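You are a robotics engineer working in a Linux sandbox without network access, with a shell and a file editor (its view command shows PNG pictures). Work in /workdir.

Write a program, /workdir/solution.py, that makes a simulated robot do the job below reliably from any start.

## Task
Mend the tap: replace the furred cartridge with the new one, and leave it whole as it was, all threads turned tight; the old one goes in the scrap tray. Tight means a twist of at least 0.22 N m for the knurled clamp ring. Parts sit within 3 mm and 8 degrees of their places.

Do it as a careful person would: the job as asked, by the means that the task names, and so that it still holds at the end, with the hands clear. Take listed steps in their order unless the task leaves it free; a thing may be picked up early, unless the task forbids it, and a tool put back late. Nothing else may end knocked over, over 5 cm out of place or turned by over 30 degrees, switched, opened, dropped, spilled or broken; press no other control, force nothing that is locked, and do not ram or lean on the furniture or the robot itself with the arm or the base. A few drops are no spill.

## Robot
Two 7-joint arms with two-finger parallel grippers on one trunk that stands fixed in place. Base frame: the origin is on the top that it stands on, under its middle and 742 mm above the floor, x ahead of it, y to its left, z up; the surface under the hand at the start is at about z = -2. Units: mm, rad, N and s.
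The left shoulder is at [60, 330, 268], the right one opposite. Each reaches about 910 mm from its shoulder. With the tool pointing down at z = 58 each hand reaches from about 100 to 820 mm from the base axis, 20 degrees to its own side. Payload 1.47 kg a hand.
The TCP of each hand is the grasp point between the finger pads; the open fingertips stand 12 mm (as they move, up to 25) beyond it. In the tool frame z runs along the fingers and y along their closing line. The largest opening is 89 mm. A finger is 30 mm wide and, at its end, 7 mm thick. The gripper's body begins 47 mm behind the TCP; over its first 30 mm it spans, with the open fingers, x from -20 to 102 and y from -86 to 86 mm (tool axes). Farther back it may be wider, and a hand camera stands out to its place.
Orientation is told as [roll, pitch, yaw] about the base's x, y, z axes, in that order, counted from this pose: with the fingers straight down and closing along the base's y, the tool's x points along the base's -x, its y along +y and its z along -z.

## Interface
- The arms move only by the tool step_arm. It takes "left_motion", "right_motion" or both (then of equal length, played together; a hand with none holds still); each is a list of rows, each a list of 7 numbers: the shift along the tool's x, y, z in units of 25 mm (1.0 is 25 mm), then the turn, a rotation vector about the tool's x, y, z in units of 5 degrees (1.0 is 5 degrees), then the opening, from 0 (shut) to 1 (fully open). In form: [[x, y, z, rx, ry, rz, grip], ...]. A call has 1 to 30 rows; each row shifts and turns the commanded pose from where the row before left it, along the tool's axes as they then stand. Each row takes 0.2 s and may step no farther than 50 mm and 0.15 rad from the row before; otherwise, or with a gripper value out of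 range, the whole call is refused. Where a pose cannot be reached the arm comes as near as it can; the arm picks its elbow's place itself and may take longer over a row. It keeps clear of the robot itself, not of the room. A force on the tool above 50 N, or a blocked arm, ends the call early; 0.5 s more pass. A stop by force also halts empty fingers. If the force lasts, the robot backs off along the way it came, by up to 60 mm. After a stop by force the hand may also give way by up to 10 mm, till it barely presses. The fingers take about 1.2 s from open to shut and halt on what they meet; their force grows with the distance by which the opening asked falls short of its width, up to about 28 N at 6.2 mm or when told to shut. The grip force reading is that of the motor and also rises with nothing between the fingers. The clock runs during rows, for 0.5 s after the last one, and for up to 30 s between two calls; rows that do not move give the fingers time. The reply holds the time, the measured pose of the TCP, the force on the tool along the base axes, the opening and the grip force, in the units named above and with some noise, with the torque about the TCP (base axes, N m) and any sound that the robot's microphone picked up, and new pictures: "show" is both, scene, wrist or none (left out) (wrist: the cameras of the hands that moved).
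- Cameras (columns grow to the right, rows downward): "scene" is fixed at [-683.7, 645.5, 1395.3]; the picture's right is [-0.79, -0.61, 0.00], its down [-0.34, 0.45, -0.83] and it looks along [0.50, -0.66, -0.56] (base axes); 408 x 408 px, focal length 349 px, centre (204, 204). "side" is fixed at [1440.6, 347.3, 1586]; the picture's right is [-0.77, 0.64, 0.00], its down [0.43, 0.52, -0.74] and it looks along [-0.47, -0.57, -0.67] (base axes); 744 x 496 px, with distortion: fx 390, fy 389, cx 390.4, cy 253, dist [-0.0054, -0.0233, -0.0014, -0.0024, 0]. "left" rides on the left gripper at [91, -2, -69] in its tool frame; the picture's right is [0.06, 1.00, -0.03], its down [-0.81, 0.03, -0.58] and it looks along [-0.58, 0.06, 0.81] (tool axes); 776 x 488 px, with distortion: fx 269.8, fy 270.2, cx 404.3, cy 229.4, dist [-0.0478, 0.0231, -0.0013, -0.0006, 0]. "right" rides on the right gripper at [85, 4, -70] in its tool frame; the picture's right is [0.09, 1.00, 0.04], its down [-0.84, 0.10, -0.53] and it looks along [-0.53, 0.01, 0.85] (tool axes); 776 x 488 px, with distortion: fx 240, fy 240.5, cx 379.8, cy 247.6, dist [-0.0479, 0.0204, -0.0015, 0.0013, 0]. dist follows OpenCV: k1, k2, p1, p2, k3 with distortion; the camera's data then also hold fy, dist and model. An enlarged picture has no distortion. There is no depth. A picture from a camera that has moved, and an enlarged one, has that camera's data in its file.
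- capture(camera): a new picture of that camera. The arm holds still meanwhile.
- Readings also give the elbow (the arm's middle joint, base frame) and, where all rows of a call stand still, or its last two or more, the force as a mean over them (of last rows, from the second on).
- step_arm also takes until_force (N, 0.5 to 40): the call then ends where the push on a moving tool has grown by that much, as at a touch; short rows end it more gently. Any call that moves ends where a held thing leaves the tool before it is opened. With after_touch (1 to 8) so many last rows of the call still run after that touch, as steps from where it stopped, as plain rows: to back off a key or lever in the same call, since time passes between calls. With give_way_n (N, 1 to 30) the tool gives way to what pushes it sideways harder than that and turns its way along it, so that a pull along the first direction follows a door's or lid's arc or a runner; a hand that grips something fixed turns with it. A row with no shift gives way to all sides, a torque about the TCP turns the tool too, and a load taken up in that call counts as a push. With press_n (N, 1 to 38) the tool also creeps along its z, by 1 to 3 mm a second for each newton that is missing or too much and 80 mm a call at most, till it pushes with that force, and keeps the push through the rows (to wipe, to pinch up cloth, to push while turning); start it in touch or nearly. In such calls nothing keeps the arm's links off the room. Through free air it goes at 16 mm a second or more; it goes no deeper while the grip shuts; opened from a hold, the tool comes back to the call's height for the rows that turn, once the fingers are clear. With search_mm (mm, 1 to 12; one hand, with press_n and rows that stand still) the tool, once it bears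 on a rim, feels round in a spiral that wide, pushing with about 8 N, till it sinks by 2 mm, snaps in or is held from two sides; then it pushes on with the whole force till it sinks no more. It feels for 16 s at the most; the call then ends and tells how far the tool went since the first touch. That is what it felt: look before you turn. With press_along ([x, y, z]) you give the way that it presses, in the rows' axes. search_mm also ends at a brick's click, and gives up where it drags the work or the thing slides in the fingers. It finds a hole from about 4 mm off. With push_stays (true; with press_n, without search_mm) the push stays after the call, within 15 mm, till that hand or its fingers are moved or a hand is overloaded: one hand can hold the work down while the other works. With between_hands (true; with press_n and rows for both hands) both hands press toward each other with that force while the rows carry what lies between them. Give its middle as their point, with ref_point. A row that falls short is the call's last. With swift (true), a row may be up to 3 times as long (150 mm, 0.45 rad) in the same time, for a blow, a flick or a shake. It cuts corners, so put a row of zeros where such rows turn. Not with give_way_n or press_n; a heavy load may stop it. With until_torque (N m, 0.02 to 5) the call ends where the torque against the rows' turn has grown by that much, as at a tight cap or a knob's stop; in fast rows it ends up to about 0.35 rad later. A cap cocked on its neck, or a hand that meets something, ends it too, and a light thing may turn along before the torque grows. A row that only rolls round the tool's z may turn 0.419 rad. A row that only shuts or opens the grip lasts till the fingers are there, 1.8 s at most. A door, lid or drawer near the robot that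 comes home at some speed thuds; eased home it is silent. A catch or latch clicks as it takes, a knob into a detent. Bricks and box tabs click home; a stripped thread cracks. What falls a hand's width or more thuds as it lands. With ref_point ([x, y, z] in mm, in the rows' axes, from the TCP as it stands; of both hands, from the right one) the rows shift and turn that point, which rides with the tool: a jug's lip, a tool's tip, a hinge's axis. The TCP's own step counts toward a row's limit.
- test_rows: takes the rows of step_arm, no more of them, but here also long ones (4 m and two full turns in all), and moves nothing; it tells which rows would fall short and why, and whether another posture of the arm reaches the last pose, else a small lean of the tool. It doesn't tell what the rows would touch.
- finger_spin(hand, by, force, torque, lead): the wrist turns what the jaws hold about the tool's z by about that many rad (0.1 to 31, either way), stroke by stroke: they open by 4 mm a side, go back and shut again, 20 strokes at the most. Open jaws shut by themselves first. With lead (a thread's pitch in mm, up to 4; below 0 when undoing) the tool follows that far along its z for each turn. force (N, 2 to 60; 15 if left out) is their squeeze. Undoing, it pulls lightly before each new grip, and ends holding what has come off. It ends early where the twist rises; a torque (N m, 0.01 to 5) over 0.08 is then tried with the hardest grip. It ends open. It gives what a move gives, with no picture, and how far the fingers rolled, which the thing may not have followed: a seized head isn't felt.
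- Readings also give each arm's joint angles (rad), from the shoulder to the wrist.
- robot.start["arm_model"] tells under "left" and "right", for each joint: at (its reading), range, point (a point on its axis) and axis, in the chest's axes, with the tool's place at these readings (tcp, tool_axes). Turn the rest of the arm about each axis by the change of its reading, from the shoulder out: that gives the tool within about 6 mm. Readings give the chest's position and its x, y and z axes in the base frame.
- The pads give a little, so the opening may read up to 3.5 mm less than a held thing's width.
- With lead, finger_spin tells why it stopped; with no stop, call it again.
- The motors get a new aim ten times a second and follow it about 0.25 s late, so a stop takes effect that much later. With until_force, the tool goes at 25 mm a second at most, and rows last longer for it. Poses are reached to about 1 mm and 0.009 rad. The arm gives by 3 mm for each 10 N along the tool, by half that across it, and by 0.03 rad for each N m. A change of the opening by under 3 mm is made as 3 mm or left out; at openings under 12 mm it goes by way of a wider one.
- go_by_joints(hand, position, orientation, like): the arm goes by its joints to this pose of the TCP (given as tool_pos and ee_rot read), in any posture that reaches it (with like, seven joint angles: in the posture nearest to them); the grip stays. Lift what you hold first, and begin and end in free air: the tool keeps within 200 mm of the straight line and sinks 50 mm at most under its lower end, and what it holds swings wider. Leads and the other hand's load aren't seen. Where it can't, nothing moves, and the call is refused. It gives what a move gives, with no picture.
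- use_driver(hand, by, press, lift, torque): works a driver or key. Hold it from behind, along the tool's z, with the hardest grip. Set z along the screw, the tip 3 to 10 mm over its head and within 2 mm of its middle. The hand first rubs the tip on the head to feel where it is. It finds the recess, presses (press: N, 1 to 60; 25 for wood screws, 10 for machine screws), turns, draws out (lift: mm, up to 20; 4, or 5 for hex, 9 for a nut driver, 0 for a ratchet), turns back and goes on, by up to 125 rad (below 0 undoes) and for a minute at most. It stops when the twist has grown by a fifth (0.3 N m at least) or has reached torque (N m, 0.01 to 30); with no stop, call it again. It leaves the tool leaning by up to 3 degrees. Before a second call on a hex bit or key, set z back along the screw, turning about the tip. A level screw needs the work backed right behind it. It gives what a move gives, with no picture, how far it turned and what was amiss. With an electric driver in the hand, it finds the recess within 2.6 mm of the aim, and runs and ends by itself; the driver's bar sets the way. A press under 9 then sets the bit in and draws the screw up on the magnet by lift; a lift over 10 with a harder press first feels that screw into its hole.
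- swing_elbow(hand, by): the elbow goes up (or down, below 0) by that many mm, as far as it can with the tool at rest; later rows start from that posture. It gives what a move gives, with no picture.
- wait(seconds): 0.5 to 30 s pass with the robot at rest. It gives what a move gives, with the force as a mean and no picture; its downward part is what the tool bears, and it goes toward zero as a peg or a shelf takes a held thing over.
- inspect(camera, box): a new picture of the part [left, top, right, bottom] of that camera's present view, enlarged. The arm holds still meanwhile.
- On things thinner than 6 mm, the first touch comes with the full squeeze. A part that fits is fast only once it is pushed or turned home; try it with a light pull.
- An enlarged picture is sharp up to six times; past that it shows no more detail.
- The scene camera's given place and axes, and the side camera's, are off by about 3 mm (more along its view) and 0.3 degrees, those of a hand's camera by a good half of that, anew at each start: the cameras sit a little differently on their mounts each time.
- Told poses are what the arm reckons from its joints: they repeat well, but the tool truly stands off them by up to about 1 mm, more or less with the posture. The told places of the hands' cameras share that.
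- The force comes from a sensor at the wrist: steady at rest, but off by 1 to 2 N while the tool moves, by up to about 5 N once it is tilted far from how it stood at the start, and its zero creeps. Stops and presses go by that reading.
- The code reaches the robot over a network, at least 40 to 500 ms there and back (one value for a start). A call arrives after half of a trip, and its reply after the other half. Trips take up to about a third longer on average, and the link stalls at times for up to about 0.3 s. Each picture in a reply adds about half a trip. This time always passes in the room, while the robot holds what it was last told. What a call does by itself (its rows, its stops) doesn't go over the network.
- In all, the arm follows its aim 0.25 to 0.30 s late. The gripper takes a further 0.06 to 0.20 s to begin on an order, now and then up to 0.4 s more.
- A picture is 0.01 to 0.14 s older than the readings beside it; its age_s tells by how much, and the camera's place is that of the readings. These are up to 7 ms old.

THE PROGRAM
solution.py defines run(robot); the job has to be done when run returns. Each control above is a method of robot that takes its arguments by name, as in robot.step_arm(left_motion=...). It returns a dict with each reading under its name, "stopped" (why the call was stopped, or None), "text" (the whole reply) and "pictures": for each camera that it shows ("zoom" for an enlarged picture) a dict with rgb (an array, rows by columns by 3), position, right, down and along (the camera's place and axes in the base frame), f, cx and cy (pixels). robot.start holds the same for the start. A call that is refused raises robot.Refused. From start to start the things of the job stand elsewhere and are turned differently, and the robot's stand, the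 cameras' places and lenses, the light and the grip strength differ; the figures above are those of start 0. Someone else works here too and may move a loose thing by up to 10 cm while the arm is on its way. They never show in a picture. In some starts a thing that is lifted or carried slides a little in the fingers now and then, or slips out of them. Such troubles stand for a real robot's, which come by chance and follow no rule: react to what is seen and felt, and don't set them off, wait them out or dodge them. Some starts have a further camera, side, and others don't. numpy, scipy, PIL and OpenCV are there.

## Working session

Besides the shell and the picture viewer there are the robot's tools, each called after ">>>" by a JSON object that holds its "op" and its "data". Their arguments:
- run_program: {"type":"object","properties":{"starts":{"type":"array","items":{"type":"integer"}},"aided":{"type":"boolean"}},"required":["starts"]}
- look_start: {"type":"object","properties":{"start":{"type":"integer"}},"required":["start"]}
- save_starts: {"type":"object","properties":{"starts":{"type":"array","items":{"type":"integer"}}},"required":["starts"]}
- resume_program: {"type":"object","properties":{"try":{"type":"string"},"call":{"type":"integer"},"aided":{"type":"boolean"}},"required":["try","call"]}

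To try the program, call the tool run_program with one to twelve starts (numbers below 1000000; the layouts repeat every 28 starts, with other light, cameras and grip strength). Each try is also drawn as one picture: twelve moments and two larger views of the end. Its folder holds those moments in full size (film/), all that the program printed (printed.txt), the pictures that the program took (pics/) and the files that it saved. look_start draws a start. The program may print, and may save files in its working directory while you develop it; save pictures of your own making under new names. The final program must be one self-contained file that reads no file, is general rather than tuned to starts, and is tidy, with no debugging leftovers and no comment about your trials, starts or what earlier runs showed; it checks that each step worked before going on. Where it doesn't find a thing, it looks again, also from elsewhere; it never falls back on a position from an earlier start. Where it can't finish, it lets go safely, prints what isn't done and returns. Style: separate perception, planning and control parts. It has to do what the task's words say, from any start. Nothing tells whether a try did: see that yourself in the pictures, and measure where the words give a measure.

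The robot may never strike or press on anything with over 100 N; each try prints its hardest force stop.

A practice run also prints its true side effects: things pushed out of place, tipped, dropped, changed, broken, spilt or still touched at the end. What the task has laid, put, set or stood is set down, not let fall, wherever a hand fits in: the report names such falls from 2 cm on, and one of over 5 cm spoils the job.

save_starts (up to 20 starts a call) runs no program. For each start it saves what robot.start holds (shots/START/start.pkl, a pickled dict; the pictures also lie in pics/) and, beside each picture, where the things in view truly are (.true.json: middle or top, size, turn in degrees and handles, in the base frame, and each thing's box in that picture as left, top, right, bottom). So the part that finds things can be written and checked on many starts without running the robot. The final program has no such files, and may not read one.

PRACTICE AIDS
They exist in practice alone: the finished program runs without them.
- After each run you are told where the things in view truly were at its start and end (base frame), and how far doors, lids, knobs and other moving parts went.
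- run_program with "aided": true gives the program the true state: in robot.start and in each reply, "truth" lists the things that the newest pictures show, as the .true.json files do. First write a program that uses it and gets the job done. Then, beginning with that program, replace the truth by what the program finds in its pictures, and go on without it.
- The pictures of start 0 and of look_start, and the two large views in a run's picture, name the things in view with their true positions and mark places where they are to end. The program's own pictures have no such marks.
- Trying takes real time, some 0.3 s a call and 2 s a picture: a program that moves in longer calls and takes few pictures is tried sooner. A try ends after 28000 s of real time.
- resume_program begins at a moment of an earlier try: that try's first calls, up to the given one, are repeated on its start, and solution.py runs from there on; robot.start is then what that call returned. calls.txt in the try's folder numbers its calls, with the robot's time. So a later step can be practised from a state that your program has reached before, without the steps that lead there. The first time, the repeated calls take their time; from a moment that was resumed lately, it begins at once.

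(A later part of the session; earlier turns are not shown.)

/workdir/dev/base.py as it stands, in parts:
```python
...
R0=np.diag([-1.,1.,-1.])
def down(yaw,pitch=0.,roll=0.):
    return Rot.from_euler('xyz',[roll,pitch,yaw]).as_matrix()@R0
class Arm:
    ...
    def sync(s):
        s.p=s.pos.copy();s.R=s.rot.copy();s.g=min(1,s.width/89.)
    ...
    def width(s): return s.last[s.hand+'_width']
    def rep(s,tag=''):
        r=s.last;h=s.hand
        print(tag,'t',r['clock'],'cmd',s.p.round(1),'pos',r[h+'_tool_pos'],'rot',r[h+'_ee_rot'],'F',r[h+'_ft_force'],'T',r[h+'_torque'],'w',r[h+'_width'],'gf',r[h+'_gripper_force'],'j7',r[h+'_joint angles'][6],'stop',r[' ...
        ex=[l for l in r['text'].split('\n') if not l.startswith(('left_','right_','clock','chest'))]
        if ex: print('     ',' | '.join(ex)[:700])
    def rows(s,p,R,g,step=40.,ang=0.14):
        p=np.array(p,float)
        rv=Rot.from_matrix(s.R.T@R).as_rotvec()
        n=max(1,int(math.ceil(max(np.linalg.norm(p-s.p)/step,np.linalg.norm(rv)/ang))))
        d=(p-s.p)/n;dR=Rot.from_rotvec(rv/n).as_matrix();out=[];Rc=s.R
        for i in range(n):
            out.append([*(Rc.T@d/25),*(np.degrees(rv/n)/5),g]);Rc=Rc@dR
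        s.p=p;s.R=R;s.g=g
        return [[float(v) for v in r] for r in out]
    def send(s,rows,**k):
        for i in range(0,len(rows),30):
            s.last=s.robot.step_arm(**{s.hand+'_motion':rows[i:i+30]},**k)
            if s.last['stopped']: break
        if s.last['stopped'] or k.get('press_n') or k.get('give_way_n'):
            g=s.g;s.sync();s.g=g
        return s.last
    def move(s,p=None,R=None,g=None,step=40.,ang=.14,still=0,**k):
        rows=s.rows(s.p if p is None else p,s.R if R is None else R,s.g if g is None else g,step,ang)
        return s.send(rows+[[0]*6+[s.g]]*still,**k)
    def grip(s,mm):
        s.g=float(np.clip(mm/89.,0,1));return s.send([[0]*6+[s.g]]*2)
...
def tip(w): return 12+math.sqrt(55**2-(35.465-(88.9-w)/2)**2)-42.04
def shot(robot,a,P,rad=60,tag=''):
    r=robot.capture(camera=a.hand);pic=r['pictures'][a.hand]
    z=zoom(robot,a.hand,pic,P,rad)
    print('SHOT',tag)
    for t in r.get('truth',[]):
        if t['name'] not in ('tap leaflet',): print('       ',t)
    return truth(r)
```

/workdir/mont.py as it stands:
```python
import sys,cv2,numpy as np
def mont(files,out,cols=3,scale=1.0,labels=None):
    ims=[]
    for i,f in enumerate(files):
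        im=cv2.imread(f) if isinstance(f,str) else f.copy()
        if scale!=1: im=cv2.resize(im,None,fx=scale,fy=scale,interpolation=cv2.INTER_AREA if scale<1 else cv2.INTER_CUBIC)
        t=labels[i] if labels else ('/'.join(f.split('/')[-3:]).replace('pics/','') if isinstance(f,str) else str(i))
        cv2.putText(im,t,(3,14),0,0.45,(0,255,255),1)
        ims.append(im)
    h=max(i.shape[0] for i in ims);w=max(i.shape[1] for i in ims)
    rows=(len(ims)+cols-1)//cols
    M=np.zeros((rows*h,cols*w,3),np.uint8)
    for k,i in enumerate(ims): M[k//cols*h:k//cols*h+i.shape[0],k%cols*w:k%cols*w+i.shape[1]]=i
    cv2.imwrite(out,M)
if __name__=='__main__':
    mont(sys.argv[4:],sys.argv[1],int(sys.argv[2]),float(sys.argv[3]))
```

```bash
cd /workdir; sed -i "s/if not l.startswith(('left_','right_','clock','chest'))/if not l.startswith(('left_','right_','clock','chest')) and 'joints allow' not in l/" dev/base.py; grep -v "joints allow\|{'name" runs/004_start0/printed.txt | cut -c1-200 | sed 's/ rot \[[^]]*\]//; s/j7.*stop//'; P=runs/004_start0/pics; python3 mont.py v/a.png 3 0.7 $P/*zoom.png
```

```text
at lever t 7.6 cmd [ 268.  -163.   208.6] pos [268.0, -163.3, 209.0] F [0.0, -0.2, -0.1] T [0.01, -0.01, 0.02] w 62.0 gf 0.1  None
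grip t 9.7 cmd [ 268.  -163.   208.6] pos [268.2, -163.4, 209.0] F [0.4, 0.1, 0.2] T [-0.02, 0.05, 0.01] w 42.0 gf 27.0  None
pull t 10.9 cmd [ 268.  -163.   210.1] pos [268.2, -163.4, 209.0] F [0.8, 0.5, -2.9] T [0.0, 0.02, 0.01] w 42.0 gf 27.2  None
pull t 12.1 cmd [ 268.  -163.   211.6] pos [268.2, -163.4, 209.0] F [2.6, 1.9, -7.4] T [0.03, -0.02, 0.01] w 42.0 gf 26.7  None
pull t 13.3 cmd [ 268.  -163.   213.1] pos [268.2, -163.4, 209.0] F [3.3, 2.8, -9.6] T [0.03, -0.08, 0.01] w 42.0 gf 27.1  None
pull t 14.5 cmd [ 268.  -163.   214.6] pos [267.4, -163.8, 209.0] F [2.1, 3.5, -12.8] T [0.05, -0.13, 0.1] w 42.0 gf 27.2  None
pull t 15.7 cmd [ 268.  -163.   216.1] pos [266.8, -163.7, 209.0] F [1.8, 2.8, -14.4] T [0.08, -0.16, 0.06] w 42.0 gf 27.5  None
pull t 16.9 cmd [ 268.  -163.   217.6] pos [265.9, -164.3, 209.8] F [0.1, -1.0, -19.8] T [0.04, -0.05, 0.11] w 42.0 gf 27.5  None
pull t 18.1 cmd [ 268.  -163.   219.1] pos [266.0, -164.6, 210.6] F [0.3, -1.6, -20.6] T [0.06, -0.02, 0.08] w 42.0 gf 27.1  None
pull t 19.3 cmd [ 268.  -163.   220.6] pos [266.1, -165.0, 212.0] F [-0.2, -1.3, -20.1] T [0.03, -0.04, 0.05] w 42.0 gf 27.2  None
pull t 20.5 cmd [ 268.  -163.   222.1] pos [269.1, -162.8, 222.3] F [0.1, -0.1, -0.9] T [0.03, 0.01, -0.01] w 42.0 gf 27.1  None
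pull t 21.7 cmd [ 268.  -163.   223.6] pos [267.9, -163.1, 223.4] F [-0.2, 0.2, -1.1] T [0.0, -0.03, -0.01] w 42.0 gf 27.2  None
pull t 22.9 cmd [ 268.  -163.   225.1] pos [267.9, -163.2, 224.9] F [0.0, 0.0, -1.2] T [0.01, -0.02, 0.0] w 42.0 gf 27.3  None
pull t 24.1 cmd [ 268.  -163.   226.6] pos [267.9, -163.3, 226.3] F [-0.3, 0.0, -1.2] T [0.01, -0.06, -0.01] w 42.0 gf 27.0  None
up t 25.7 cmd [ 268. -163.  290.] pos [267.6, -163.3, 291.1] F [-0.2, 0.1, -1.1] T [-0.01, -0.03, -0.01] w 42.0 gf 27.4  None
SHOT lever off
set t 32.5 cmd [430.2 -60.3  25.7] pos [430.2, -60.3, 25.7] F [0.0, -0.3, 0.0] T [0.02, 0.02, 0.0] w 42.0 gf 27.4 ped in row 12 (right hand): the force on t
SHOT lever down
SHOT dome
grip dome t 42.0 cmd [ 268.  -163.   174.9] pos [267.5, -162.9, 175.3] F [2.2, -3.4, -0.1] T [0.06, -0.01, 0.02] w 53.6 gf 27.6  None
pull t 43.2 cmd [ 268.  -163.   176.4] pos [267.5, -162.9, 175.3] F [3.3, -2.2, -2.3] T [0.02, -0.04, 0.02] w 53.6 gf 27.3  None
pull t 44.4 cmd [ 268.  -163.   177.9] pos [267.2, -162.8, 175.3] F [4.8, -0.2, -6.8] T [0.06, -0.08, 0.03] w 53.6 gf 27.5  None
pull t 45.6 cmd [ 268.  -163.   179.4] pos [267.7, -162.4, 179.7] F [-0.4, -0.2, -0.4] T [0.02, -0.05, -0.01] w 53.6 gf 27.3  None
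pull t 46.9 cmd [ 268.  -163.   180.9] pos [267.6, -162.5, 181.5] F [0.0, -0.2, -0.6] T [0.03, 0.0, -0.01] w 53.6 gf 27.0  None
pull t 48.1 cmd [ 268.  -163.   182.4] pos [267.5, -162.6, 182.4] F [-0.2, 0.2, -0.5] T [-0.03, -0.03, 0.0] w 53.6 gf 27.2  None
pull t 49.3 cmd [ 268.  -163.   183.9] pos [267.7, -162.6, 184.4] F [0.0, 0.1, -0.3] T [-0.01, 0.01, -0.01] w 53.6 gf 27.7  None
pull t 50.5 cmd [ 268.  -163.   185.4] pos [267.5, -162.8, 185.9] F [-0.4, 0.4, -0.2] T [-0.05, -0.06, 0.0] w 53.6 gf 27.5  None
pull t 51.7 cmd [ 268.  -163.   186.9] pos [267.4, -162.6, 186.7] F [-0.4, 0.0, -0.5] T [0.01, -0.05, -0.01] w 53.6 gf 27.7  None
pull t 52.9 cmd [ 268.  -163.   188.4] pos [267.3, -163.0, 188.9] F [-0.3, 0.3, -0.4] T [-0.06, -0.04, -0.01] w 53.6 gf 27.5  None
pull t 54.1 cmd [ 268.  -163.   189.9] pos [267.5, -162.8, 190.6] F [-0.5, 0.1, -0.4] T [-0.02, -0.07, 0.0] w 53.6 gf 27.2  None
pull t 55.3 cmd [ 268.  -163.   191.4] pos [267.5, -162.9, 191.3] F [-0.4, 0.3, -0.1] T [-0.05, -0.06, -0.01] w 53.6 gf 27.2  None
pull t 56.5 cmd [ 268.  -163.   192.9] pos [267.1, -162.8, 193.3] F [-0.1, 0.1, -0.4] T [-0.03, -0.01, 0.0] w 53.6 gf 27.0  None
up t 58.2 cmd [ 268. -163.  270.] pos [267.1, -162.7, 270.4] F [-0.4, -0.1, -0.2] T [0.03, -0.07, 0.0] w 53.6 gf 27.2  None
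SHOT dome off
set t 65.5 cmd [399.6  50.   23.6] pos [399.6, 50.0, 23.6] F [0.0, 0.3, 0.3] T [-0.02, -0.02, 0.0] w 53.6 gf 26.9 ped in row 13 (right hand): the force on 
SHOT dome down
SHOT ring
SHOT ring
```

View /workdir/v/a.png

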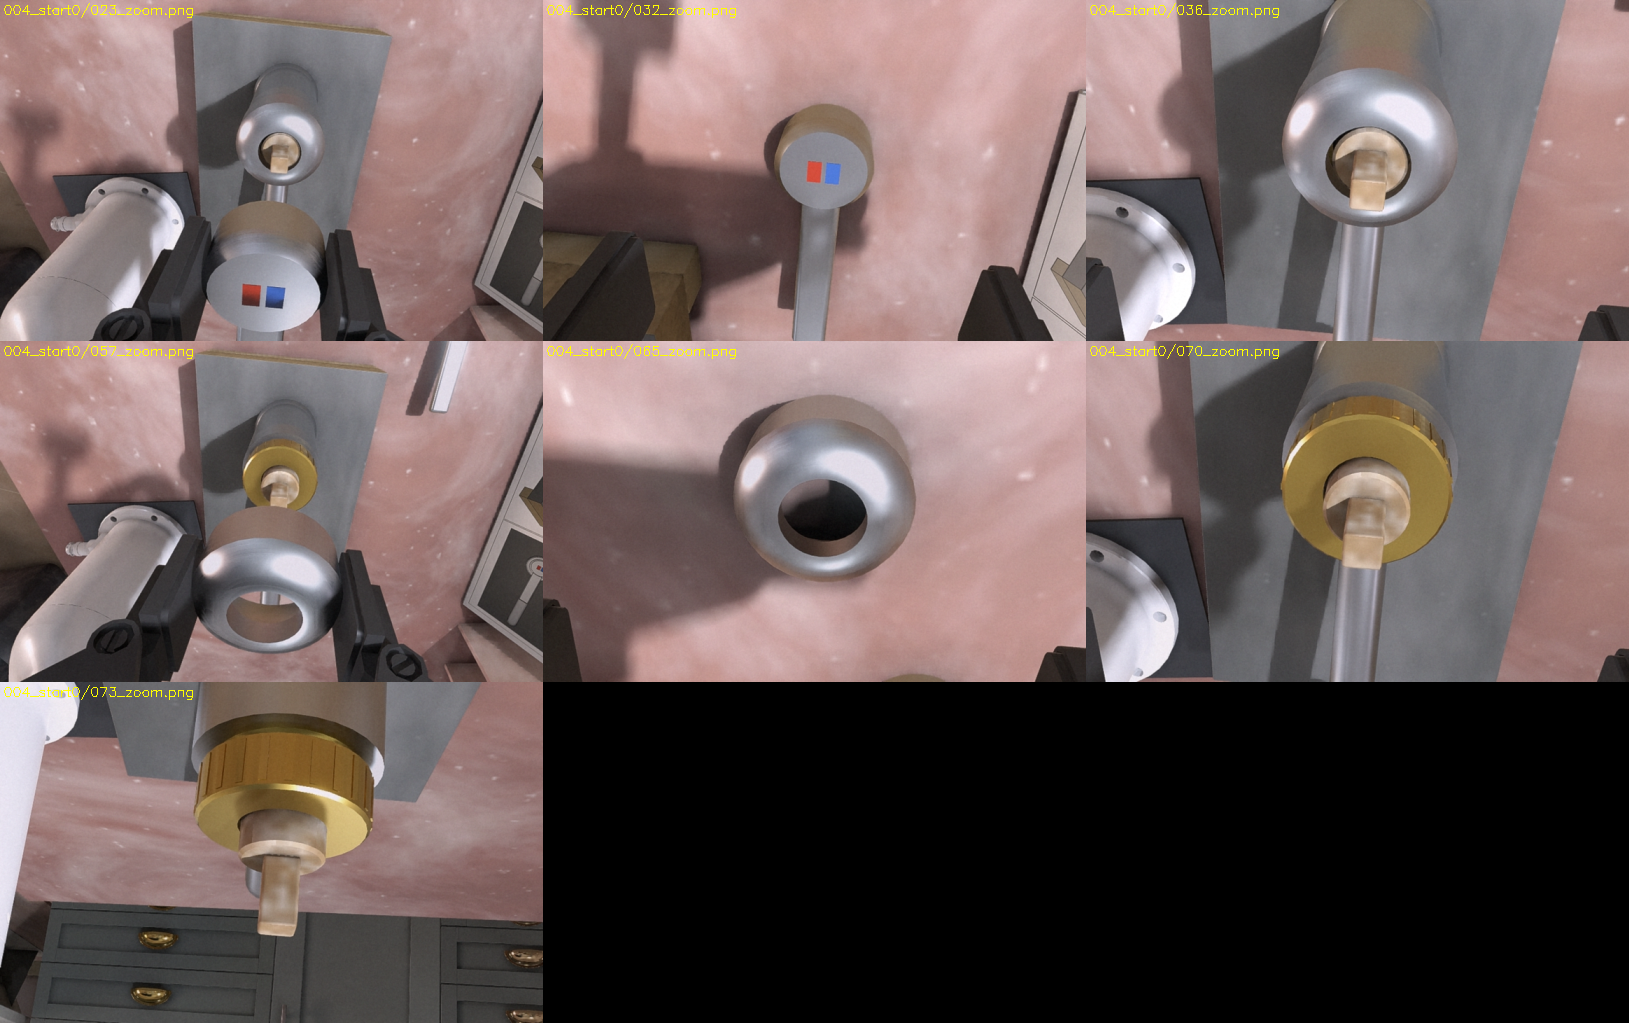

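```bash
cd /workdir; tail -3 runs/004_start0/calls.txt; cat > dev/e3.py <<'E'
def run(robot):
    a=Arm(robot,'right')
    x,y=267.2,-162;yaw=math.radians(-98);R=down(yaw)
    a.move([x,y,250],R)
    a.move([x,y,154+tip(46)],g=.7,step=15);a.rep('at ring')
    a.grip(0);a.rep('grip')
    for i in range(10):
        a.last=robot.finger_spin(hand='right',by=-6.28,force=28,lead=-1.5);a.sync();a.rep('spin')
        print({k:v for k,v in a.last.items() if not k.startswith(('left_','right_','chest','text','truth'))})
        if a.width<48: break
    a.g=0
    a.move(a.p+[0,0,15],step=2,until_force=8);a.rep('lift')
    if a.last['stopped']: return
    a.move([x,y,260],step=15);a.rep('up');shot(robot,a,[x,y,200],90,'ring off')
    a.move(None,R)
    a.move([330,60,260]);a.move([330,60,45]);a.move([330,60,15],step=2,until_force=4);a.rep('set')
    a.grip(70);a.move([330,60,100],g=1);shot(robot,a,[330,60,10],50,'ring down')
    a.move([330,60,260]);a.move([x,y,250]);shot(robot,a,[x,y,175],45,'cart')
    a.move([x-60,y+20,250],down(-0.4,-.7));shot(robot,a,[x,y,175],45,'cart')
    a.move([x,y,250],R)
E
cat dev/base.py dev/e3.py > solution.py; cat > pr.sh <<'E'
d=$(ls -d runs/* | tail -1); [ -n "$1" ] && d=$(ls -d runs/$1*); echo $d; grep -v "joints allow\|scrap tray\|cartridge stand" $d/printed.txt | cut -c1-600 | sed "s/'//g"
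E
```

```text
60 73.4 s capture
61 73.5 s inspect
62 75.1 s step_arm
```

>>> {"op": "resume_program", "data": {"try": "004_start0", "call": 62, "aided": true}}

```text
start 0: the program ran to its end; ended at 190 s after 26 calls; force stops 0; side effects: none; picture: runs/005_start0/film.png
truly, at the start (base frame, mm): mixer tap middle [259.0, -230.0, 80.0], turned -98.0 degrees; new cartridge middle [193.0, 71.0, 43.0], turned 38.0 degrees; tap dome middle [268.0, -163.0, 164.0], turned -98.0 degrees; tap lever middle [263.0, -202.0, 198.0], turned -98.0 degrees; scrap tray top [194.0, 239.0, 2.0], turned -90.0 degrees; tap leaflet middle [626.0, -249.0, 130.0], turned -91.0 degrees
truly, at the end (base frame, mm): mixer tap middle [258.0, -231.0, 80.0], turned -98.0 degrees; new cartridge middle [193.0, 71.0, 43.0], turned 38.0 degrees; knurled clamp ring middle [267.0, -167.0, 171.0], turned 6.0 degrees; tap dome middle [400.0, 51.0, 12.0], turned -98.0 degrees; tap lever middle [424.0, -99.0, 15.0], turned -98.0 degrees; furred cartridge middle [267.0, -165.0, 163.0], turned -98.0 degrees; scrap tray top [194.0, 239.0, 2.0], turned -90.0 degrees
er', 'centre': [424.0, -99.0, 15.0], 'size': [121.0, 42.0, 34.0], 'yaw': -98.0, 'tilt': 0, 'foot_top_z': [-2.0, 32.0]}
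        {'name': 'furred cartridge', 'centre': [267.0, -165.0, 163.0], 'size': [33.0, 36.0, 67.0], 'yaw': -98.0, 'tilt': 0, 'foot_top_z': [129.0, 197.0]}
        {'name': 'scrap tray', 'top': [194.0, 239.0, 2.0], 'size': [123.0, 94.0], 'yaw': -90.0}
        {'name': 'cartridge stand', 'centre': [192.0, 73.0, 7.0], 'size': [86.0, 86.0, 19.0], 'yaw': -91.0, 'tilt': 0, 'foot_top_z': [-2.0, 17.0]}
SHOT cart
        {'name': 'mixer tap', 'centre': [258.0, -231.0, 80.0], 'size': [250.0, 163.0, 165.0], 'yaw': -98.0, 'tilt': 0, 'foot_top_z': [-2.0, 163.0]}
        {'name': 'new cartridge', 'centre': [193.0, 71.0, 43.0], 'size': [33.0, 36.0, 67.0], 'yaw': 38.0, 'tilt': 0, 'foot_top_z': [9.0, 77.0]}
        {'name': 'knurled clamp ring', 'centre': [267.0, -167.0, 171.0], 'size': [46.0, 46.0, 15.0], 'yaw': 6.0, 'tilt': 18, 'foot_top_z': [154.0, 188.0]}
        {'name': 'tap dome', 'centre': [400.0, 51.0, 12.0], 'size': [54.0, 54.0, 29.0], 'yaw': -98.0, 'tilt': 0, 'foot_top_z': [-2.0, 27.0]}
        {'name': 'tap lever', 'centre': [424.0, -99.0, 15.0], 'size': [121.0, 42.0, 34.0], 'yaw': -98.0, 'tilt': 0, 'foot_top_z': [-2.0, 32.0]}
        {'name': 'furred cartridge', 'centre': [267.0, -165.0, 163.0], 'size': [33.0, 36.0, 67.0], 'yaw': -98.0, 'tilt': 0, 'foot_top_z': [129.0, 197.0]}
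        {'name': 'scrap tray', 'top': [194.0, 239.0, 2.0], 'size': [123.0, 94.0], 'yaw': -90.0}
SHOT cart
        {'name': 'mixer tap', 'centre': [258.0, -231.0, 80.0], 'size': [250.0, 163.0, 165.0], 'yaw': -98.0, 'tilt': 0, 'foot_top_z': [-2.0, 163.0]}
        {'name': 'new cartridge', 'centre': [193.0, 71.0, 43.0], 'size': [33.0, 36.0, 67.0], 'yaw': 38.0, 'tilt': 0, 'foot_top_z': [9.0, 77.0]}
        {'name': 'knurled clamp ring', 'centre': [267.0, -167.0, 171.0], 'size': [46.0, 46.0, 15.0], 'yaw': 6.0, 'tilt': 18, 'foot_top_z': [154.0, 188.0]}
        {'name': 'tap dome', 'centre': [400.0, 51.0, 12.0], 'size': [54.0, 54.0, 29.0], 'yaw': -98.0, 'tilt': 0, 'foot_top_z': [-2.0, 27.0]}
        {'name': 'tap lever', 'centre': [424.0, -99.0, 15.0], 'size': [121.0, 42.0, 34.0], 'yaw': -98.0, 'tilt': 0, 'foot_top_z': [-2.0, 32.0]}
        {'name': 'furred cartridge', 'centre': [267.0, -165.0, 163.0], 'size': [33.0, 36.0, 67.0], 'yaw': -98.0, 'tilt': 0, 'foot_top_z': [129.0, 197.0]}
        {'name': 'scrap tray', 'top': [194.0, 239.0, 2.0], 'size': [123.0, 94.0], 'yaw': -90.0}
```

```bash
cd /workdir; sh pr.sh | grep -v "name:"; P=runs/005_start0/pics; python3 mont.py v/a.png 3 0.6 $P/*zoom.png
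```

```text
runs/005_start0
at ring t 77.5 cmd [ 267.2 -162.   177.1] pos [267.3, -161.7, 176.9] rot [0.0, -0.002, -1.717] F [-0.1, -0.1, 0.3] T [0.0, -0.02, 0.01] w 62.0 gf 0.0 j7 -0.738 stop None
grip t 79.1 cmd [ 267.2 -162.   177.1] pos [267.3, -161.7, 177.1] rot [0.0, -0.002, -1.716] F [-0.1, -0.2, 0.4] T [0.01, -0.02, 0.0] w 46.8 gf 26.8 j7 -0.738 stop None
spin t 104.4 cmd [ 267.7 -163.8  178.6] pos [267.7, -163.8, 178.6] rot [-0.005, 0.007, 1.433] F [0.0, 0.1, 0.2] T [-0.01, 0.0, 0.0] w 69.9 gf 0.0 j7 -3.061 stop None
      fingers rolled: -6.283 | strokes: 3
{stopped: None, clock: 104.4, fingers rolled: -6.283, strokes: 3, pictures: {}}
spin t 139.7 cmd [ 267.4 -165.4  180.2] pos [267.4, -165.4, 180.2] rot [-0.007, 0.005, 1.44] F [-0.4, 0.2, 0.0] T [-0.01, -0.04, -0.01] w 69.9 gf 0.2 j7 -3.06 stop None
      fingers rolled: -6.283 | strokes: 3
{stopped: None, clock: 139.7, fingers rolled: -6.283, strokes: 3, pictures: {}}
spin t 172.8 cmd [ 267.8 -165.5  186.7] pos [267.8, -165.5, 186.7] rot [-0.009, -0.002, 1.435] F [-0.4, 0.2, -0.6] T [-0.03, -0.05, 0.0] w 46.8 gf 26.5 j7 -3.025 stop it has come off its thread and is still held
      fingers rolled: -6.283 | strokes: 3 | stopped: it has come off its thread and is still held
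{stopped: it has come off its thread and is still held, clock: 172.8, fingers rolled: -6.283, strokes: 3, pictures: {}}
lift t 175.0 cmd [ 267.8 -165.5  201.7] pos [267.6, -165.4, 201.8] rot [-0.009, -0.002, 1.435] F [-0.3, 0.4, -0.7] T [-0.06, -0.04, 0.0] w 46.8 gf 27.2 j7 -2.991 stop None
up t 176.4 cmd [ 267.2 -162.   260. ] pos [267.2, -161.6, 260.0] rot [-0.009, 0.0, 1.436] F [-0.4, -0.1, -0.6] T [0.03, -0.05, -0.01] w 46.8 gf 27.5 j7 -2.911 stop None
SHOT ring off
set t 181.2 cmd [330.  60.  15.] pos [268.4, -169.8, 260.3] rot [-0.004, 0.01, 2.194] F [-0.3, 0.3, -0.7] T [-0.05, -0.03, 0.01] w 46.8 gf 27.0 j7 -3.061 stop None
      right hand out of reach, approached as far as the arm can: row 3 (row 3: joint 2, 7 at its end (1 is at the shoulder); short by 4.0 mm and 0.0 rad)
SHOT ring down
SHOT cart
SHOT cart
```

View /workdir/runs/005_start0/film.png

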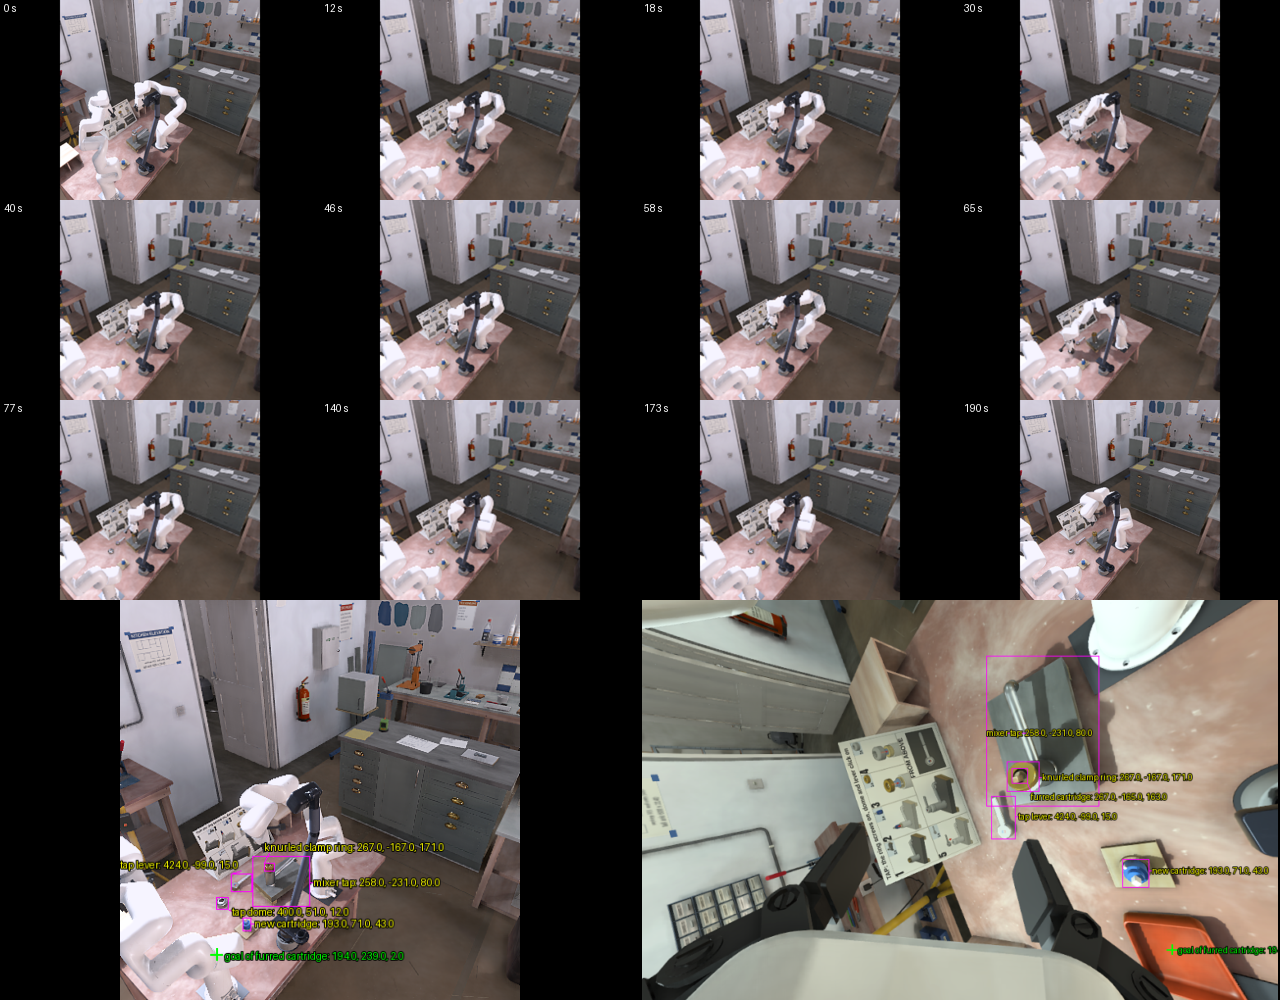

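```bash
cd /workdir; sed -n 60,75p runs/005_start0/calls.txt; head -12 runs/005_start0/calls.txt; cat >> dev/base.py <<'E'
def wrap(a): return (a+math.pi)%(2*math.pi)-math.pi
def az(a,p): return math.atan2(p[1]-(330 if a.hand=='left' else -330),p[0]-60)
def eul(R): return Rot.from_matrix(R@R0).as_euler('xyz')
def go(a,p,yaw=None,pitch=0.,g=None,step=40,**k):
    p=np.array(p,float);p0=a.p.copy();r0,pi0,y0=eul(a.R)
    sg=1 if a.hand=='left' else -1
    j7=sg*a.last[a.hand+'_joint angles'][6]
    rel0=j7+wrap(y0-az(a,p0)-math.pi-j7)
    if yaw is None: yaw=y0
    y0=az(a,p0)+math.pi+rel0;y1=az(a,p)+math.pi+wrap(yaw-az(a,p)-math.pi)
    n=max(1,int(math.ceil(max(np.linalg.norm(p-p0)/step,math.hypot(y1-y0,pitch-pi0)/.13))))
    rows=[]
    for i in range(1,n+1):
        t=i/n;rows+=a.rows(p0+(p-p0)*t,down(y0+(y1-y0)*t,pi0+(pitch-pi0)*t,r0*(1-t)),a.g if g is None else g,49,.149)
    return a.send(rows,**k)
E
cat > dev/e4.py <<'E'
def run(robot):
    a=Arm(robot,'right');a.g=0
    x,y=267.8,-165.5;yaw=math.radians(-98)
    go(a,[330,60,260],yaw);a.rep();print(a.last['right_joint angles'],a.last['right_elbow'])
    go(a,[330,60,45]);a.move([330,60,15],step=2,until_force=4);a.rep('set')
    a.grip(70);a.move([330,60,100],g=1);shot(robot,a,[330,60,10],50,'ring down')
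    a.move([330,60,260]);go(a,[x,y,250],yaw);shot(robot,a,[x,y,175],45,'cart')
    go(a,[x-60,y+20,250],-0.4,-.7);shot(robot,a,[x,y,175],45,'cart')
    go(a,[x,y,250],yaw,g=.5);print(a.last['right_joint angles'],a.last['right_elbow'])
    go(a,[x,y,166+tip(22)],yaw,step=15);a.grip(0);a.rep('grip cart')
    for i in range(12):
        a.move(a.p+[0,0,2],still=2);a.rep('pull')
    a.move([x,y,280],step=15);a.rep('up');shot(robot,a,[x,y,200],90,'cart out')
    go(a,[194,239,250],yaw);go(a,[194,239,80],yaw);a.move([194,239,50],step=2,until_force=4);a.rep('set')
    a.grip(40);a.move([194,239,150],step=15);shot(robot,a,[194,239,30],70,'tray')
    go(a,[194,239,260],g=1);go(a,[x,y,230],yaw);shot(robot,a,[x,y,160],40,'bore')
    go(a,[x-60,y+20,230],-0.4,-.7);shot(robot,a,[x,y,160],40,'bore')
    go(a,[x,y-35,240],yaw,.55);shot(robot,a,[x,y,160],40,'bore')
    go(a,[x,y,260],yaw)
    cy=math.radians(38);c=np.array([193,71,0])+1.5*np.array([-math.sin(cy),math.cos(cy),0])
    go(a,c+[0,0,260],cy-math.pi/2*2,g=.5);go(a,c+[0,0,46+tip(22)],step=15);a.grip(0);a.rep('grip new')
    a.move(c+[0,0,100],step=5);a.rep();a.move(c+[0,0,280]);shot(robot,a,c+[0,0,250],50,'new held')
E
cat dev/base.py dev/e4.py > solution.py
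```

```text
60 73.4 s capture
61 73.5 s inspect
62 75.1 s step_arm
63 75.9 s step_arm
64 77.5 s step_arm
65 79.1 s step_arm
66 104.4 s finger_spin
67 139.7 s finger_spin
68 172.8 s finger_spin
69 175.0 s step_arm
70 176.4 s step_arm
71 176.5 s capture
72 176.6 s inspect
73 178.4 s step_arm
74 179.2 s step_arm
75 180.0 s step_arm
1 2.8 s step_arm
2 6.0 s step_arm
3 7.6 s step_arm
4 9.7 s step_arm
5 10.9 s step_arm
6 12.1 s step_arm
7 13.3 s step_arm
8 14.5 s step_arm
9 15.7 s step_arm
10 16.9 s step_arm
11 18.1 s step_arm
12 19.3 s step_arm
```

>>> {"op": "resume_program", "data": {"try": "005_start0", "call": 70, "aided": true}}

```text
start 0: the program ran to its end; ended at 259 s after 57 calls; force stops 0; side effects: tp cartridge is still touched; picture: runs/006_start0/film.png
truly, at the start (base frame, mm): mixer tap middle [259.0, -230.0, 80.0], turned -98.0 degrees; new cartridge middle [193.0, 71.0, 43.0], turned 38.0 degrees; tap dome middle [268.0, -163.0, 164.0], turned -98.0 degrees; tap lever middle [263.0, -202.0, 198.0], turned -98.0 degrees; scrap tray top [194.0, 239.0, 2.0], turned -90.0 degrees; tap leaflet middle [626.0, -249.0, 130.0], turned -91.0 degrees
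truly, at the end (base frame, mm): mixer tap middle [258.0, -231.0, 80.0], turned -98.0 degrees; new cartridge middle [193.0, 70.0, 252.0], turned 38.0 degrees; knurled clamp ring middle [330.0, 61.0, 5.0], turned 155.0 degrees; tap dome middle [405.0, 50.0, 12.0], turned -98.0 degrees; tap lever middle [424.0, -99.0, 15.0], turned -98.0 degrees; furred cartridge middle [191.0, 241.0, 35.0], turned -98.0 degrees; scrap tray top [194.0, 239.0, 2.0], turned -90.0 degrees; cartridge stand middle [192.0, 73.0, 7.0], turned -91.0 degrees; scrap tray middle [194.0, 239.0, 15.0], turned -90.0 degrees
, 67.0], 'yaw': 38.0, 'tilt': 0, 'foot_top_z': [9.0, 77.0]}
        {'name': 'knurled clamp ring', 'centre': [330.0, 61.0, 5.0], 'size': [46.0, 46.0, 15.0], 'yaw': 155.0, 'tilt': 0, 'foot_top_z': [-2.0, 13.0]}
        {'name': 'tap dome', 'centre': [405.0, 50.0, 12.0], 'size': [54.0, 54.0, 29.0], 'yaw': -98.0, 'tilt': 0, 'foot_top_z': [-2.0, 27.0]}
        {'name': 'tap lever', 'centre': [424.0, -99.0, 15.0], 'size': [121.0, 42.0, 34.0], 'yaw': -98.0, 'tilt': 0, 'foot_top_z': [-2.0, 32.0]}
        {'name': 'furred cartridge', 'centre': [191.0, 241.0, 35.0], 'size': [33.0, 36.0, 67.0], 'yaw': -98.0, 'tilt': 0, 'foot_top_z': [2.0, 69.0]}
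        {'name': 'scrap tray', 'top': [194.0, 239.0, 2.0], 'size': [123.0, 94.0], 'yaw': -90.0}
        {'name': 'cartridge stand', 'centre': [192.0, 73.0, 7.0], 'size': [86.0, 86.0, 19.0], 'yaw': -91.0, 'tilt': 0, 'foot_top_z': [-2.0, 17.0]}
grip new t 255.7 cmd [192.1  72.2  70.9] pos [192.0, 73.0, 71.0] rot [-0.002, -0.002, -2.482] F [-0.4, 0.4, 0.2] T [-0.05, -0.05, 0.0] w 22.8 gf 28.3 j7 0.487 stop None
 t 257.5 cmd [192.1  72.2 100. ] pos [192.3, 72.7, 99.8] rot [-0.002, -0.002, -2.482] F [-0.4, 0.4, -0.4] T [-0.04, -0.06, 0.0] w 22.8 gf 27.8 j7 0.55 stop None
SHOT new held
        {'name': 'mixer tap', 'centre': [258.0, -231.0, 80.0], 'size': [250.0, 163.0, 165.0], 'yaw': -98.0, 'tilt': 0, 'foot_top_z': [-2.0, 163.0]}
        {'name': 'new cartridge', 'centre': [193.0, 70.0, 252.0], 'size': [33.0, 36.0, 67.0], 'yaw': 38.0, 'tilt': 0, 'foot_top_z': [218.0, 286.0]}
        {'name': 'knurled clamp ring', 'centre': [330.0, 61.0, 5.0], 'size': [46.0, 46.0, 15.0], 'yaw': 155.0, 'tilt': 0, 'foot_top_z': [-2.0, 13.0]}
        {'name': 'tap dome', 'centre': [405.0, 50.0, 12.0], 'size': [54.0, 54.0, 29.0], 'yaw': -98.0, 'tilt': 0, 'foot_top_z': [-2.0, 27.0]}
        {'name': 'tap lever', 'centre': [424.0, -99.0, 15.0], 'size': [121.0, 42.0, 34.0], 'yaw': -98.0, 'tilt': 0, 'foot_top_z': [-2.0, 32.0]}
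        {'name': 'furred cartridge', 'centre': [191.0, 241.0, 35.0], 'size': [33.0, 36.0, 67.0], 'yaw': -98.0, 'tilt': 0, 'foot_top_z': [2.0, 69.0]}
        {'name': 'scrap tray', 'top': [194.0, 239.0, 2.0], 'size': [123.0, 94.0], 'yaw': -90.0}
        {'name': 'cartridge stand', 'centre': [192.0, 73.0, 7.0], 'size': [86.0, 86.0, 19.0], 'yaw': -91.0, 'tilt': 0, 'foot_top_z': [-2.0, 17.0]}
        {'name': 'scrap tray', 'centre': [194.0, 239.0, 15.0], 'size': [134.0, 103.0, 35.0], 'yaw': -90.0, 'tilt': 0, 'foot_top_z': [-2.0, 32.0]}
```

```bash
cd /workdir; sh pr.sh | grep -v "name:"; P=runs/006_start0/pics; python3 mont.py v/a.png 3 0.7 $P/*zoom.png
```

```text
runs/006_start0
 t 182.0 cmd [330.  60. 260.] pos [329.7, 60.5, 259.7] rot [-0.002, 0.0, -1.712] F [-0.4, 0.0, -0.6] T [-0.01, -0.05, 0.0] w 46.8 gf 26.9 j7 -0.454 stop None
[2.337, -0.014, -1.365, 1.951, -0.012, 1.192, -0.454] [92.0, -289.9, 561.1]
set t 188.0 cmd [330.   60.6  21.7] pos [330.0, 60.6, 21.7] rot [0.0, 0.0, -1.709] F [0.2, 0.3, 0.0] T [-0.06, -0.01, 0.0] w 46.8 gf 26.7 j7 -0.951 stop stopped in row 14 (right hand): the force on the tool changed by as much as was asked; the commanded pose now lies on the rows line, as far along as the tool got
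      stopped in row 14 (right hand): the force on the tool changed by as much as was asked; the commanded pose now lies on the rows line, as far along as the tool got
SHOT ring down
SHOT cart
SHOT cart
[1.646, -1.045, -0.682, 2.566, -0.581, 1.517, -0.14] [110.9, -559.9, 449.9]
grip cart t 204.2 cmd [ 267.8 -165.5  190.9] pos [267.2, -166.8, 190.0] rot [0.004, -0.002, -1.707] F [2.4, 0.2, 0.4] T [-0.09, -0.04, 0.01] w 22.8 gf 27.8 j7 -0.129 stop None
pull t 205.4 cmd [ 267.8 -165.5  192.9] pos [267.2, -166.8, 190.0] rot [0.004, -0.002, -1.707] F [2.2, 1.6, -4.6] T [-0.01, -0.14, -0.04] w 22.8 gf 27.5 j7 -0.129 stop None
pull t 206.6 cmd [ 267.8 -165.5  194.9] pos [266.6, -167.0, 190.4] rot [0.004, -0.002, -1.705] F [2.7, 2.0, -8.1] T [0.02, -0.16, -0.01] w 22.8 gf 27.4 j7 -0.131 stop None
pull t 207.8 cmd [ 267.8 -165.5  196.9] pos [266.7, -166.8, 191.6] rot [0.002, -0.005, -1.705] F [2.7, 1.2, -9.7] T [-0.03, -0.12, 0.0] w 22.8 gf 28.2 j7 -0.133 stop None
pull t 208.9 cmd [ 267.8 -165.5  198.9] pos [266.7, -167.1, 192.8] rot [0.002, -0.005, -1.705] F [2.4, 0.7, -9.7] T [-0.01, -0.14, -0.01] w 22.8 gf 28.0 j7 -0.133 stop None
pull t 210.1 cmd [ 267.8 -165.5  200.9] pos [266.8, -167.1, 196.6] rot [0.0, -0.005, -1.705] F [-1.2, -0.5, -8.5] T [-0.1, 0.0, 0.0] w 22.8 gf 27.6 j7 -0.134 stop None
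pull t 211.3 cmd [ 267.8 -165.5  202.9] pos [267.1, -166.8, 199.8] rot [0.002, -0.002, -1.707] F [-0.6, 0.0, -8.2] T [-0.06, -0.04, -0.01] w 22.8 gf 27.5 j7 -0.136 stop None
pull t 212.5 cmd [ 267.8 -165.5  204.9] pos [267.1, -166.6, 201.1] rot [0.002, -0.002, -1.707] F [-0.4, 0.0, -8.7] T [-0.02, -0.03, -0.01] w 22.8 gf 27.9 j7 -0.136 stop None
pull t 213.7 cmd [ 267.8 -165.5  206.9] pos [267.0, -167.1, 202.9] rot [0.002, -0.002, -1.707] F [-0.5, 0.1, -8.4] T [-0.02, -0.06, -0.01] w 22.8 gf 27.9 j7 -0.136 stop None
pull t 214.9 cmd [ 267.8 -165.5  208.9] pos [267.3, -166.6, 205.2] rot [0.002, -0.002, -1.707] F [-0.4, 0.2, -8.6] T [-0.05, 0.01, -0.02] w 22.8 gf 28.3 j7 -0.138 stop None
pull t 216.1 cmd [ 267.8 -165.5  210.9] pos [267.0, -166.6, 207.4] rot [0.002, -0.002, -1.707] F [0.3, 0.2, -8.9] T [-0.02, 0.02, 0.0] w 22.8 gf 27.7 j7 -0.14 stop None
pull t 217.3 cmd [ 267.8 -165.5  212.9] pos [267.2, -166.6, 210.6] rot [0.002, -0.002, -1.707] F [0.5, 0.3, -4.9] T [-0.03, 0.01, -0.01] w 22.8 gf 27.7 j7 -0.14 stop None
pull t 218.5 cmd [ 267.8 -165.5  214.9] pos [266.9, -167.0, 211.9] rot [0.002, -0.002, -1.707] F [-0.2, 0.2, -5.5] T [-0.07, -0.01, 0.0] w 22.8 gf 27.4 j7 -0.141 stop None
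up t 220.1 cmd [ 267.8 -165.5  280. ] pos [267.0, -167.0, 279.1] rot [0.002, -0.002, -1.707] F [-0.4, 0.4, -0.3] T [-0.06, -0.06, -0.02] w 22.8 gf 28.3 j7 -0.148 stop None
SHOT cart out
set t 229.2 cmd [192.2 238.7  62.3] pos [192.2, 238.7, 62.3] rot [0.0, -0.002, -1.707] F [-0.1, 0.2, 0.5] T [0.02, -0.04, -0.01] w 22.8 gf 28.0 j7 -0.435 stop stopped in row 12 (right hand): the force on the tool changed by as much as was asked; the commanded pose now lies on the rows line, as far along as the tool got
      stopped in row 12 (right hand): the force on the tool changed by as much as was asked; the commanded pose now lies on the rows line, as far along as the tool got
SHOT tray
SHOT bore
SHOT bore
SHOT bore
grip new t 255.7 cmd [192.1  72.2  70.9] pos [192.0, 73.0, 71.0] rot [-0.002, -0.002, -2.482] F [-0.4, 0.4, 0.2] T [-0.05, -0.05, 0.0] w 22.8 gf 28.3 j7 0.487 stop None
 t 257.5 cmd [192.1  72.2 100. ] pos [192.3, 72.7, 99.8] rot [-0.002, -0.002, -2.482] F [-0.4, 0.4, -0.4] T [-0.04, -0.06, 0.0] w 22.8 gf 27.8 j7 0.55 stop None
SHOT new held
```

View /workdir/v/a.png

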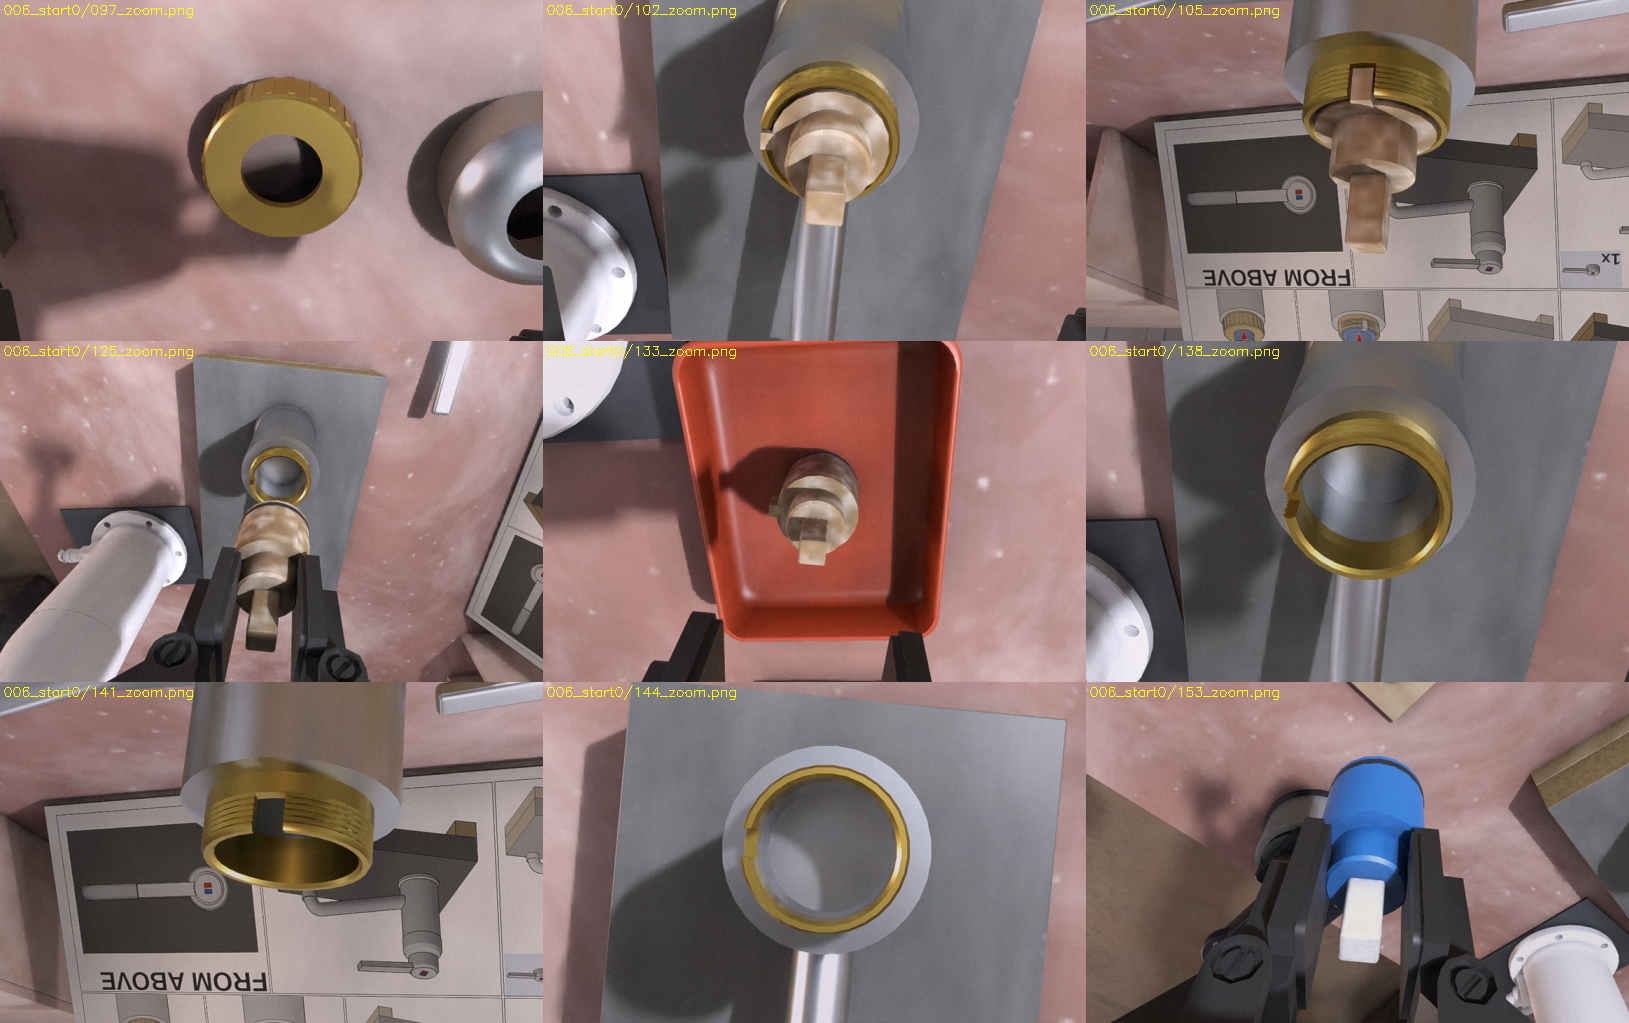

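```bash
cd /workdir; tail -1 runs/006_start0/calls.txt; python3 - <<'E'
import re
s=open('dev/base.py').read()
a=s.index('    def rep(');b=s.index('    def rows(')
s=s[:a]+'''    def rep(s,tag=''):
        r=s.last;h=s.hand
        print(tag,'cmd',s.p.round(1),'pos',r[h+'_tool_pos'],'yaw',round(math.degrees(r[h+'_ee_rot'][2]),1),'F',r[h+'_ft_force'],'T',r[h+'_torque'],'w',r[h+'_width'])
        ex=[l for l in r['text'].split('\\n') if not l.startswith(('left_','right_','clock','chest')) and 'joints allow' not in l]
        if ex: print('     ',' | '.join(ex)[:700])
'''+s[b:]
open('dev/base.py','w').write(s)
E
cat > dev/e5.py <<'E'
def run(robot):
    a=Arm(robot,'right');a.g=0
    x,y=267.2,-166.5;yaw=math.radians(-98)
    go(a,[x,y,280],yaw+math.pi);go(a,[x,y,230],step=15);a.rep('above')
    for i in range(16):
        a.move(a.p+[0,0,-3],still=2);a.rep('push')
        if a.last['right_ft_force'][2]>22: break
    a.grip(45);a.move([x,y,250],step=15,g=1);go(a,[x,y,250],yaw);shot(robot,a,[x,y,175],45,'cart')
    go(a,[330,61,250],yaw+1.57,g=.7);go(a,[330,61,60]);go(a,[330,61,22.5],step=10);a.grip(0);a.rep('ring')
    go(a,[330,61,250]);go(a,[x,y,250],yaw);go(a,[x,y,205],step=10,until_force=5);a.rep()
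    for i in range(16):
        a.move(a.p+[0,0,-2],still=2);a.rep('push')
        if a.last['right_ft_force'][2]>5: break
E
cat dev/base.py dev/e5.py > solution.py
```

```text
127 259.3 s inspect
```

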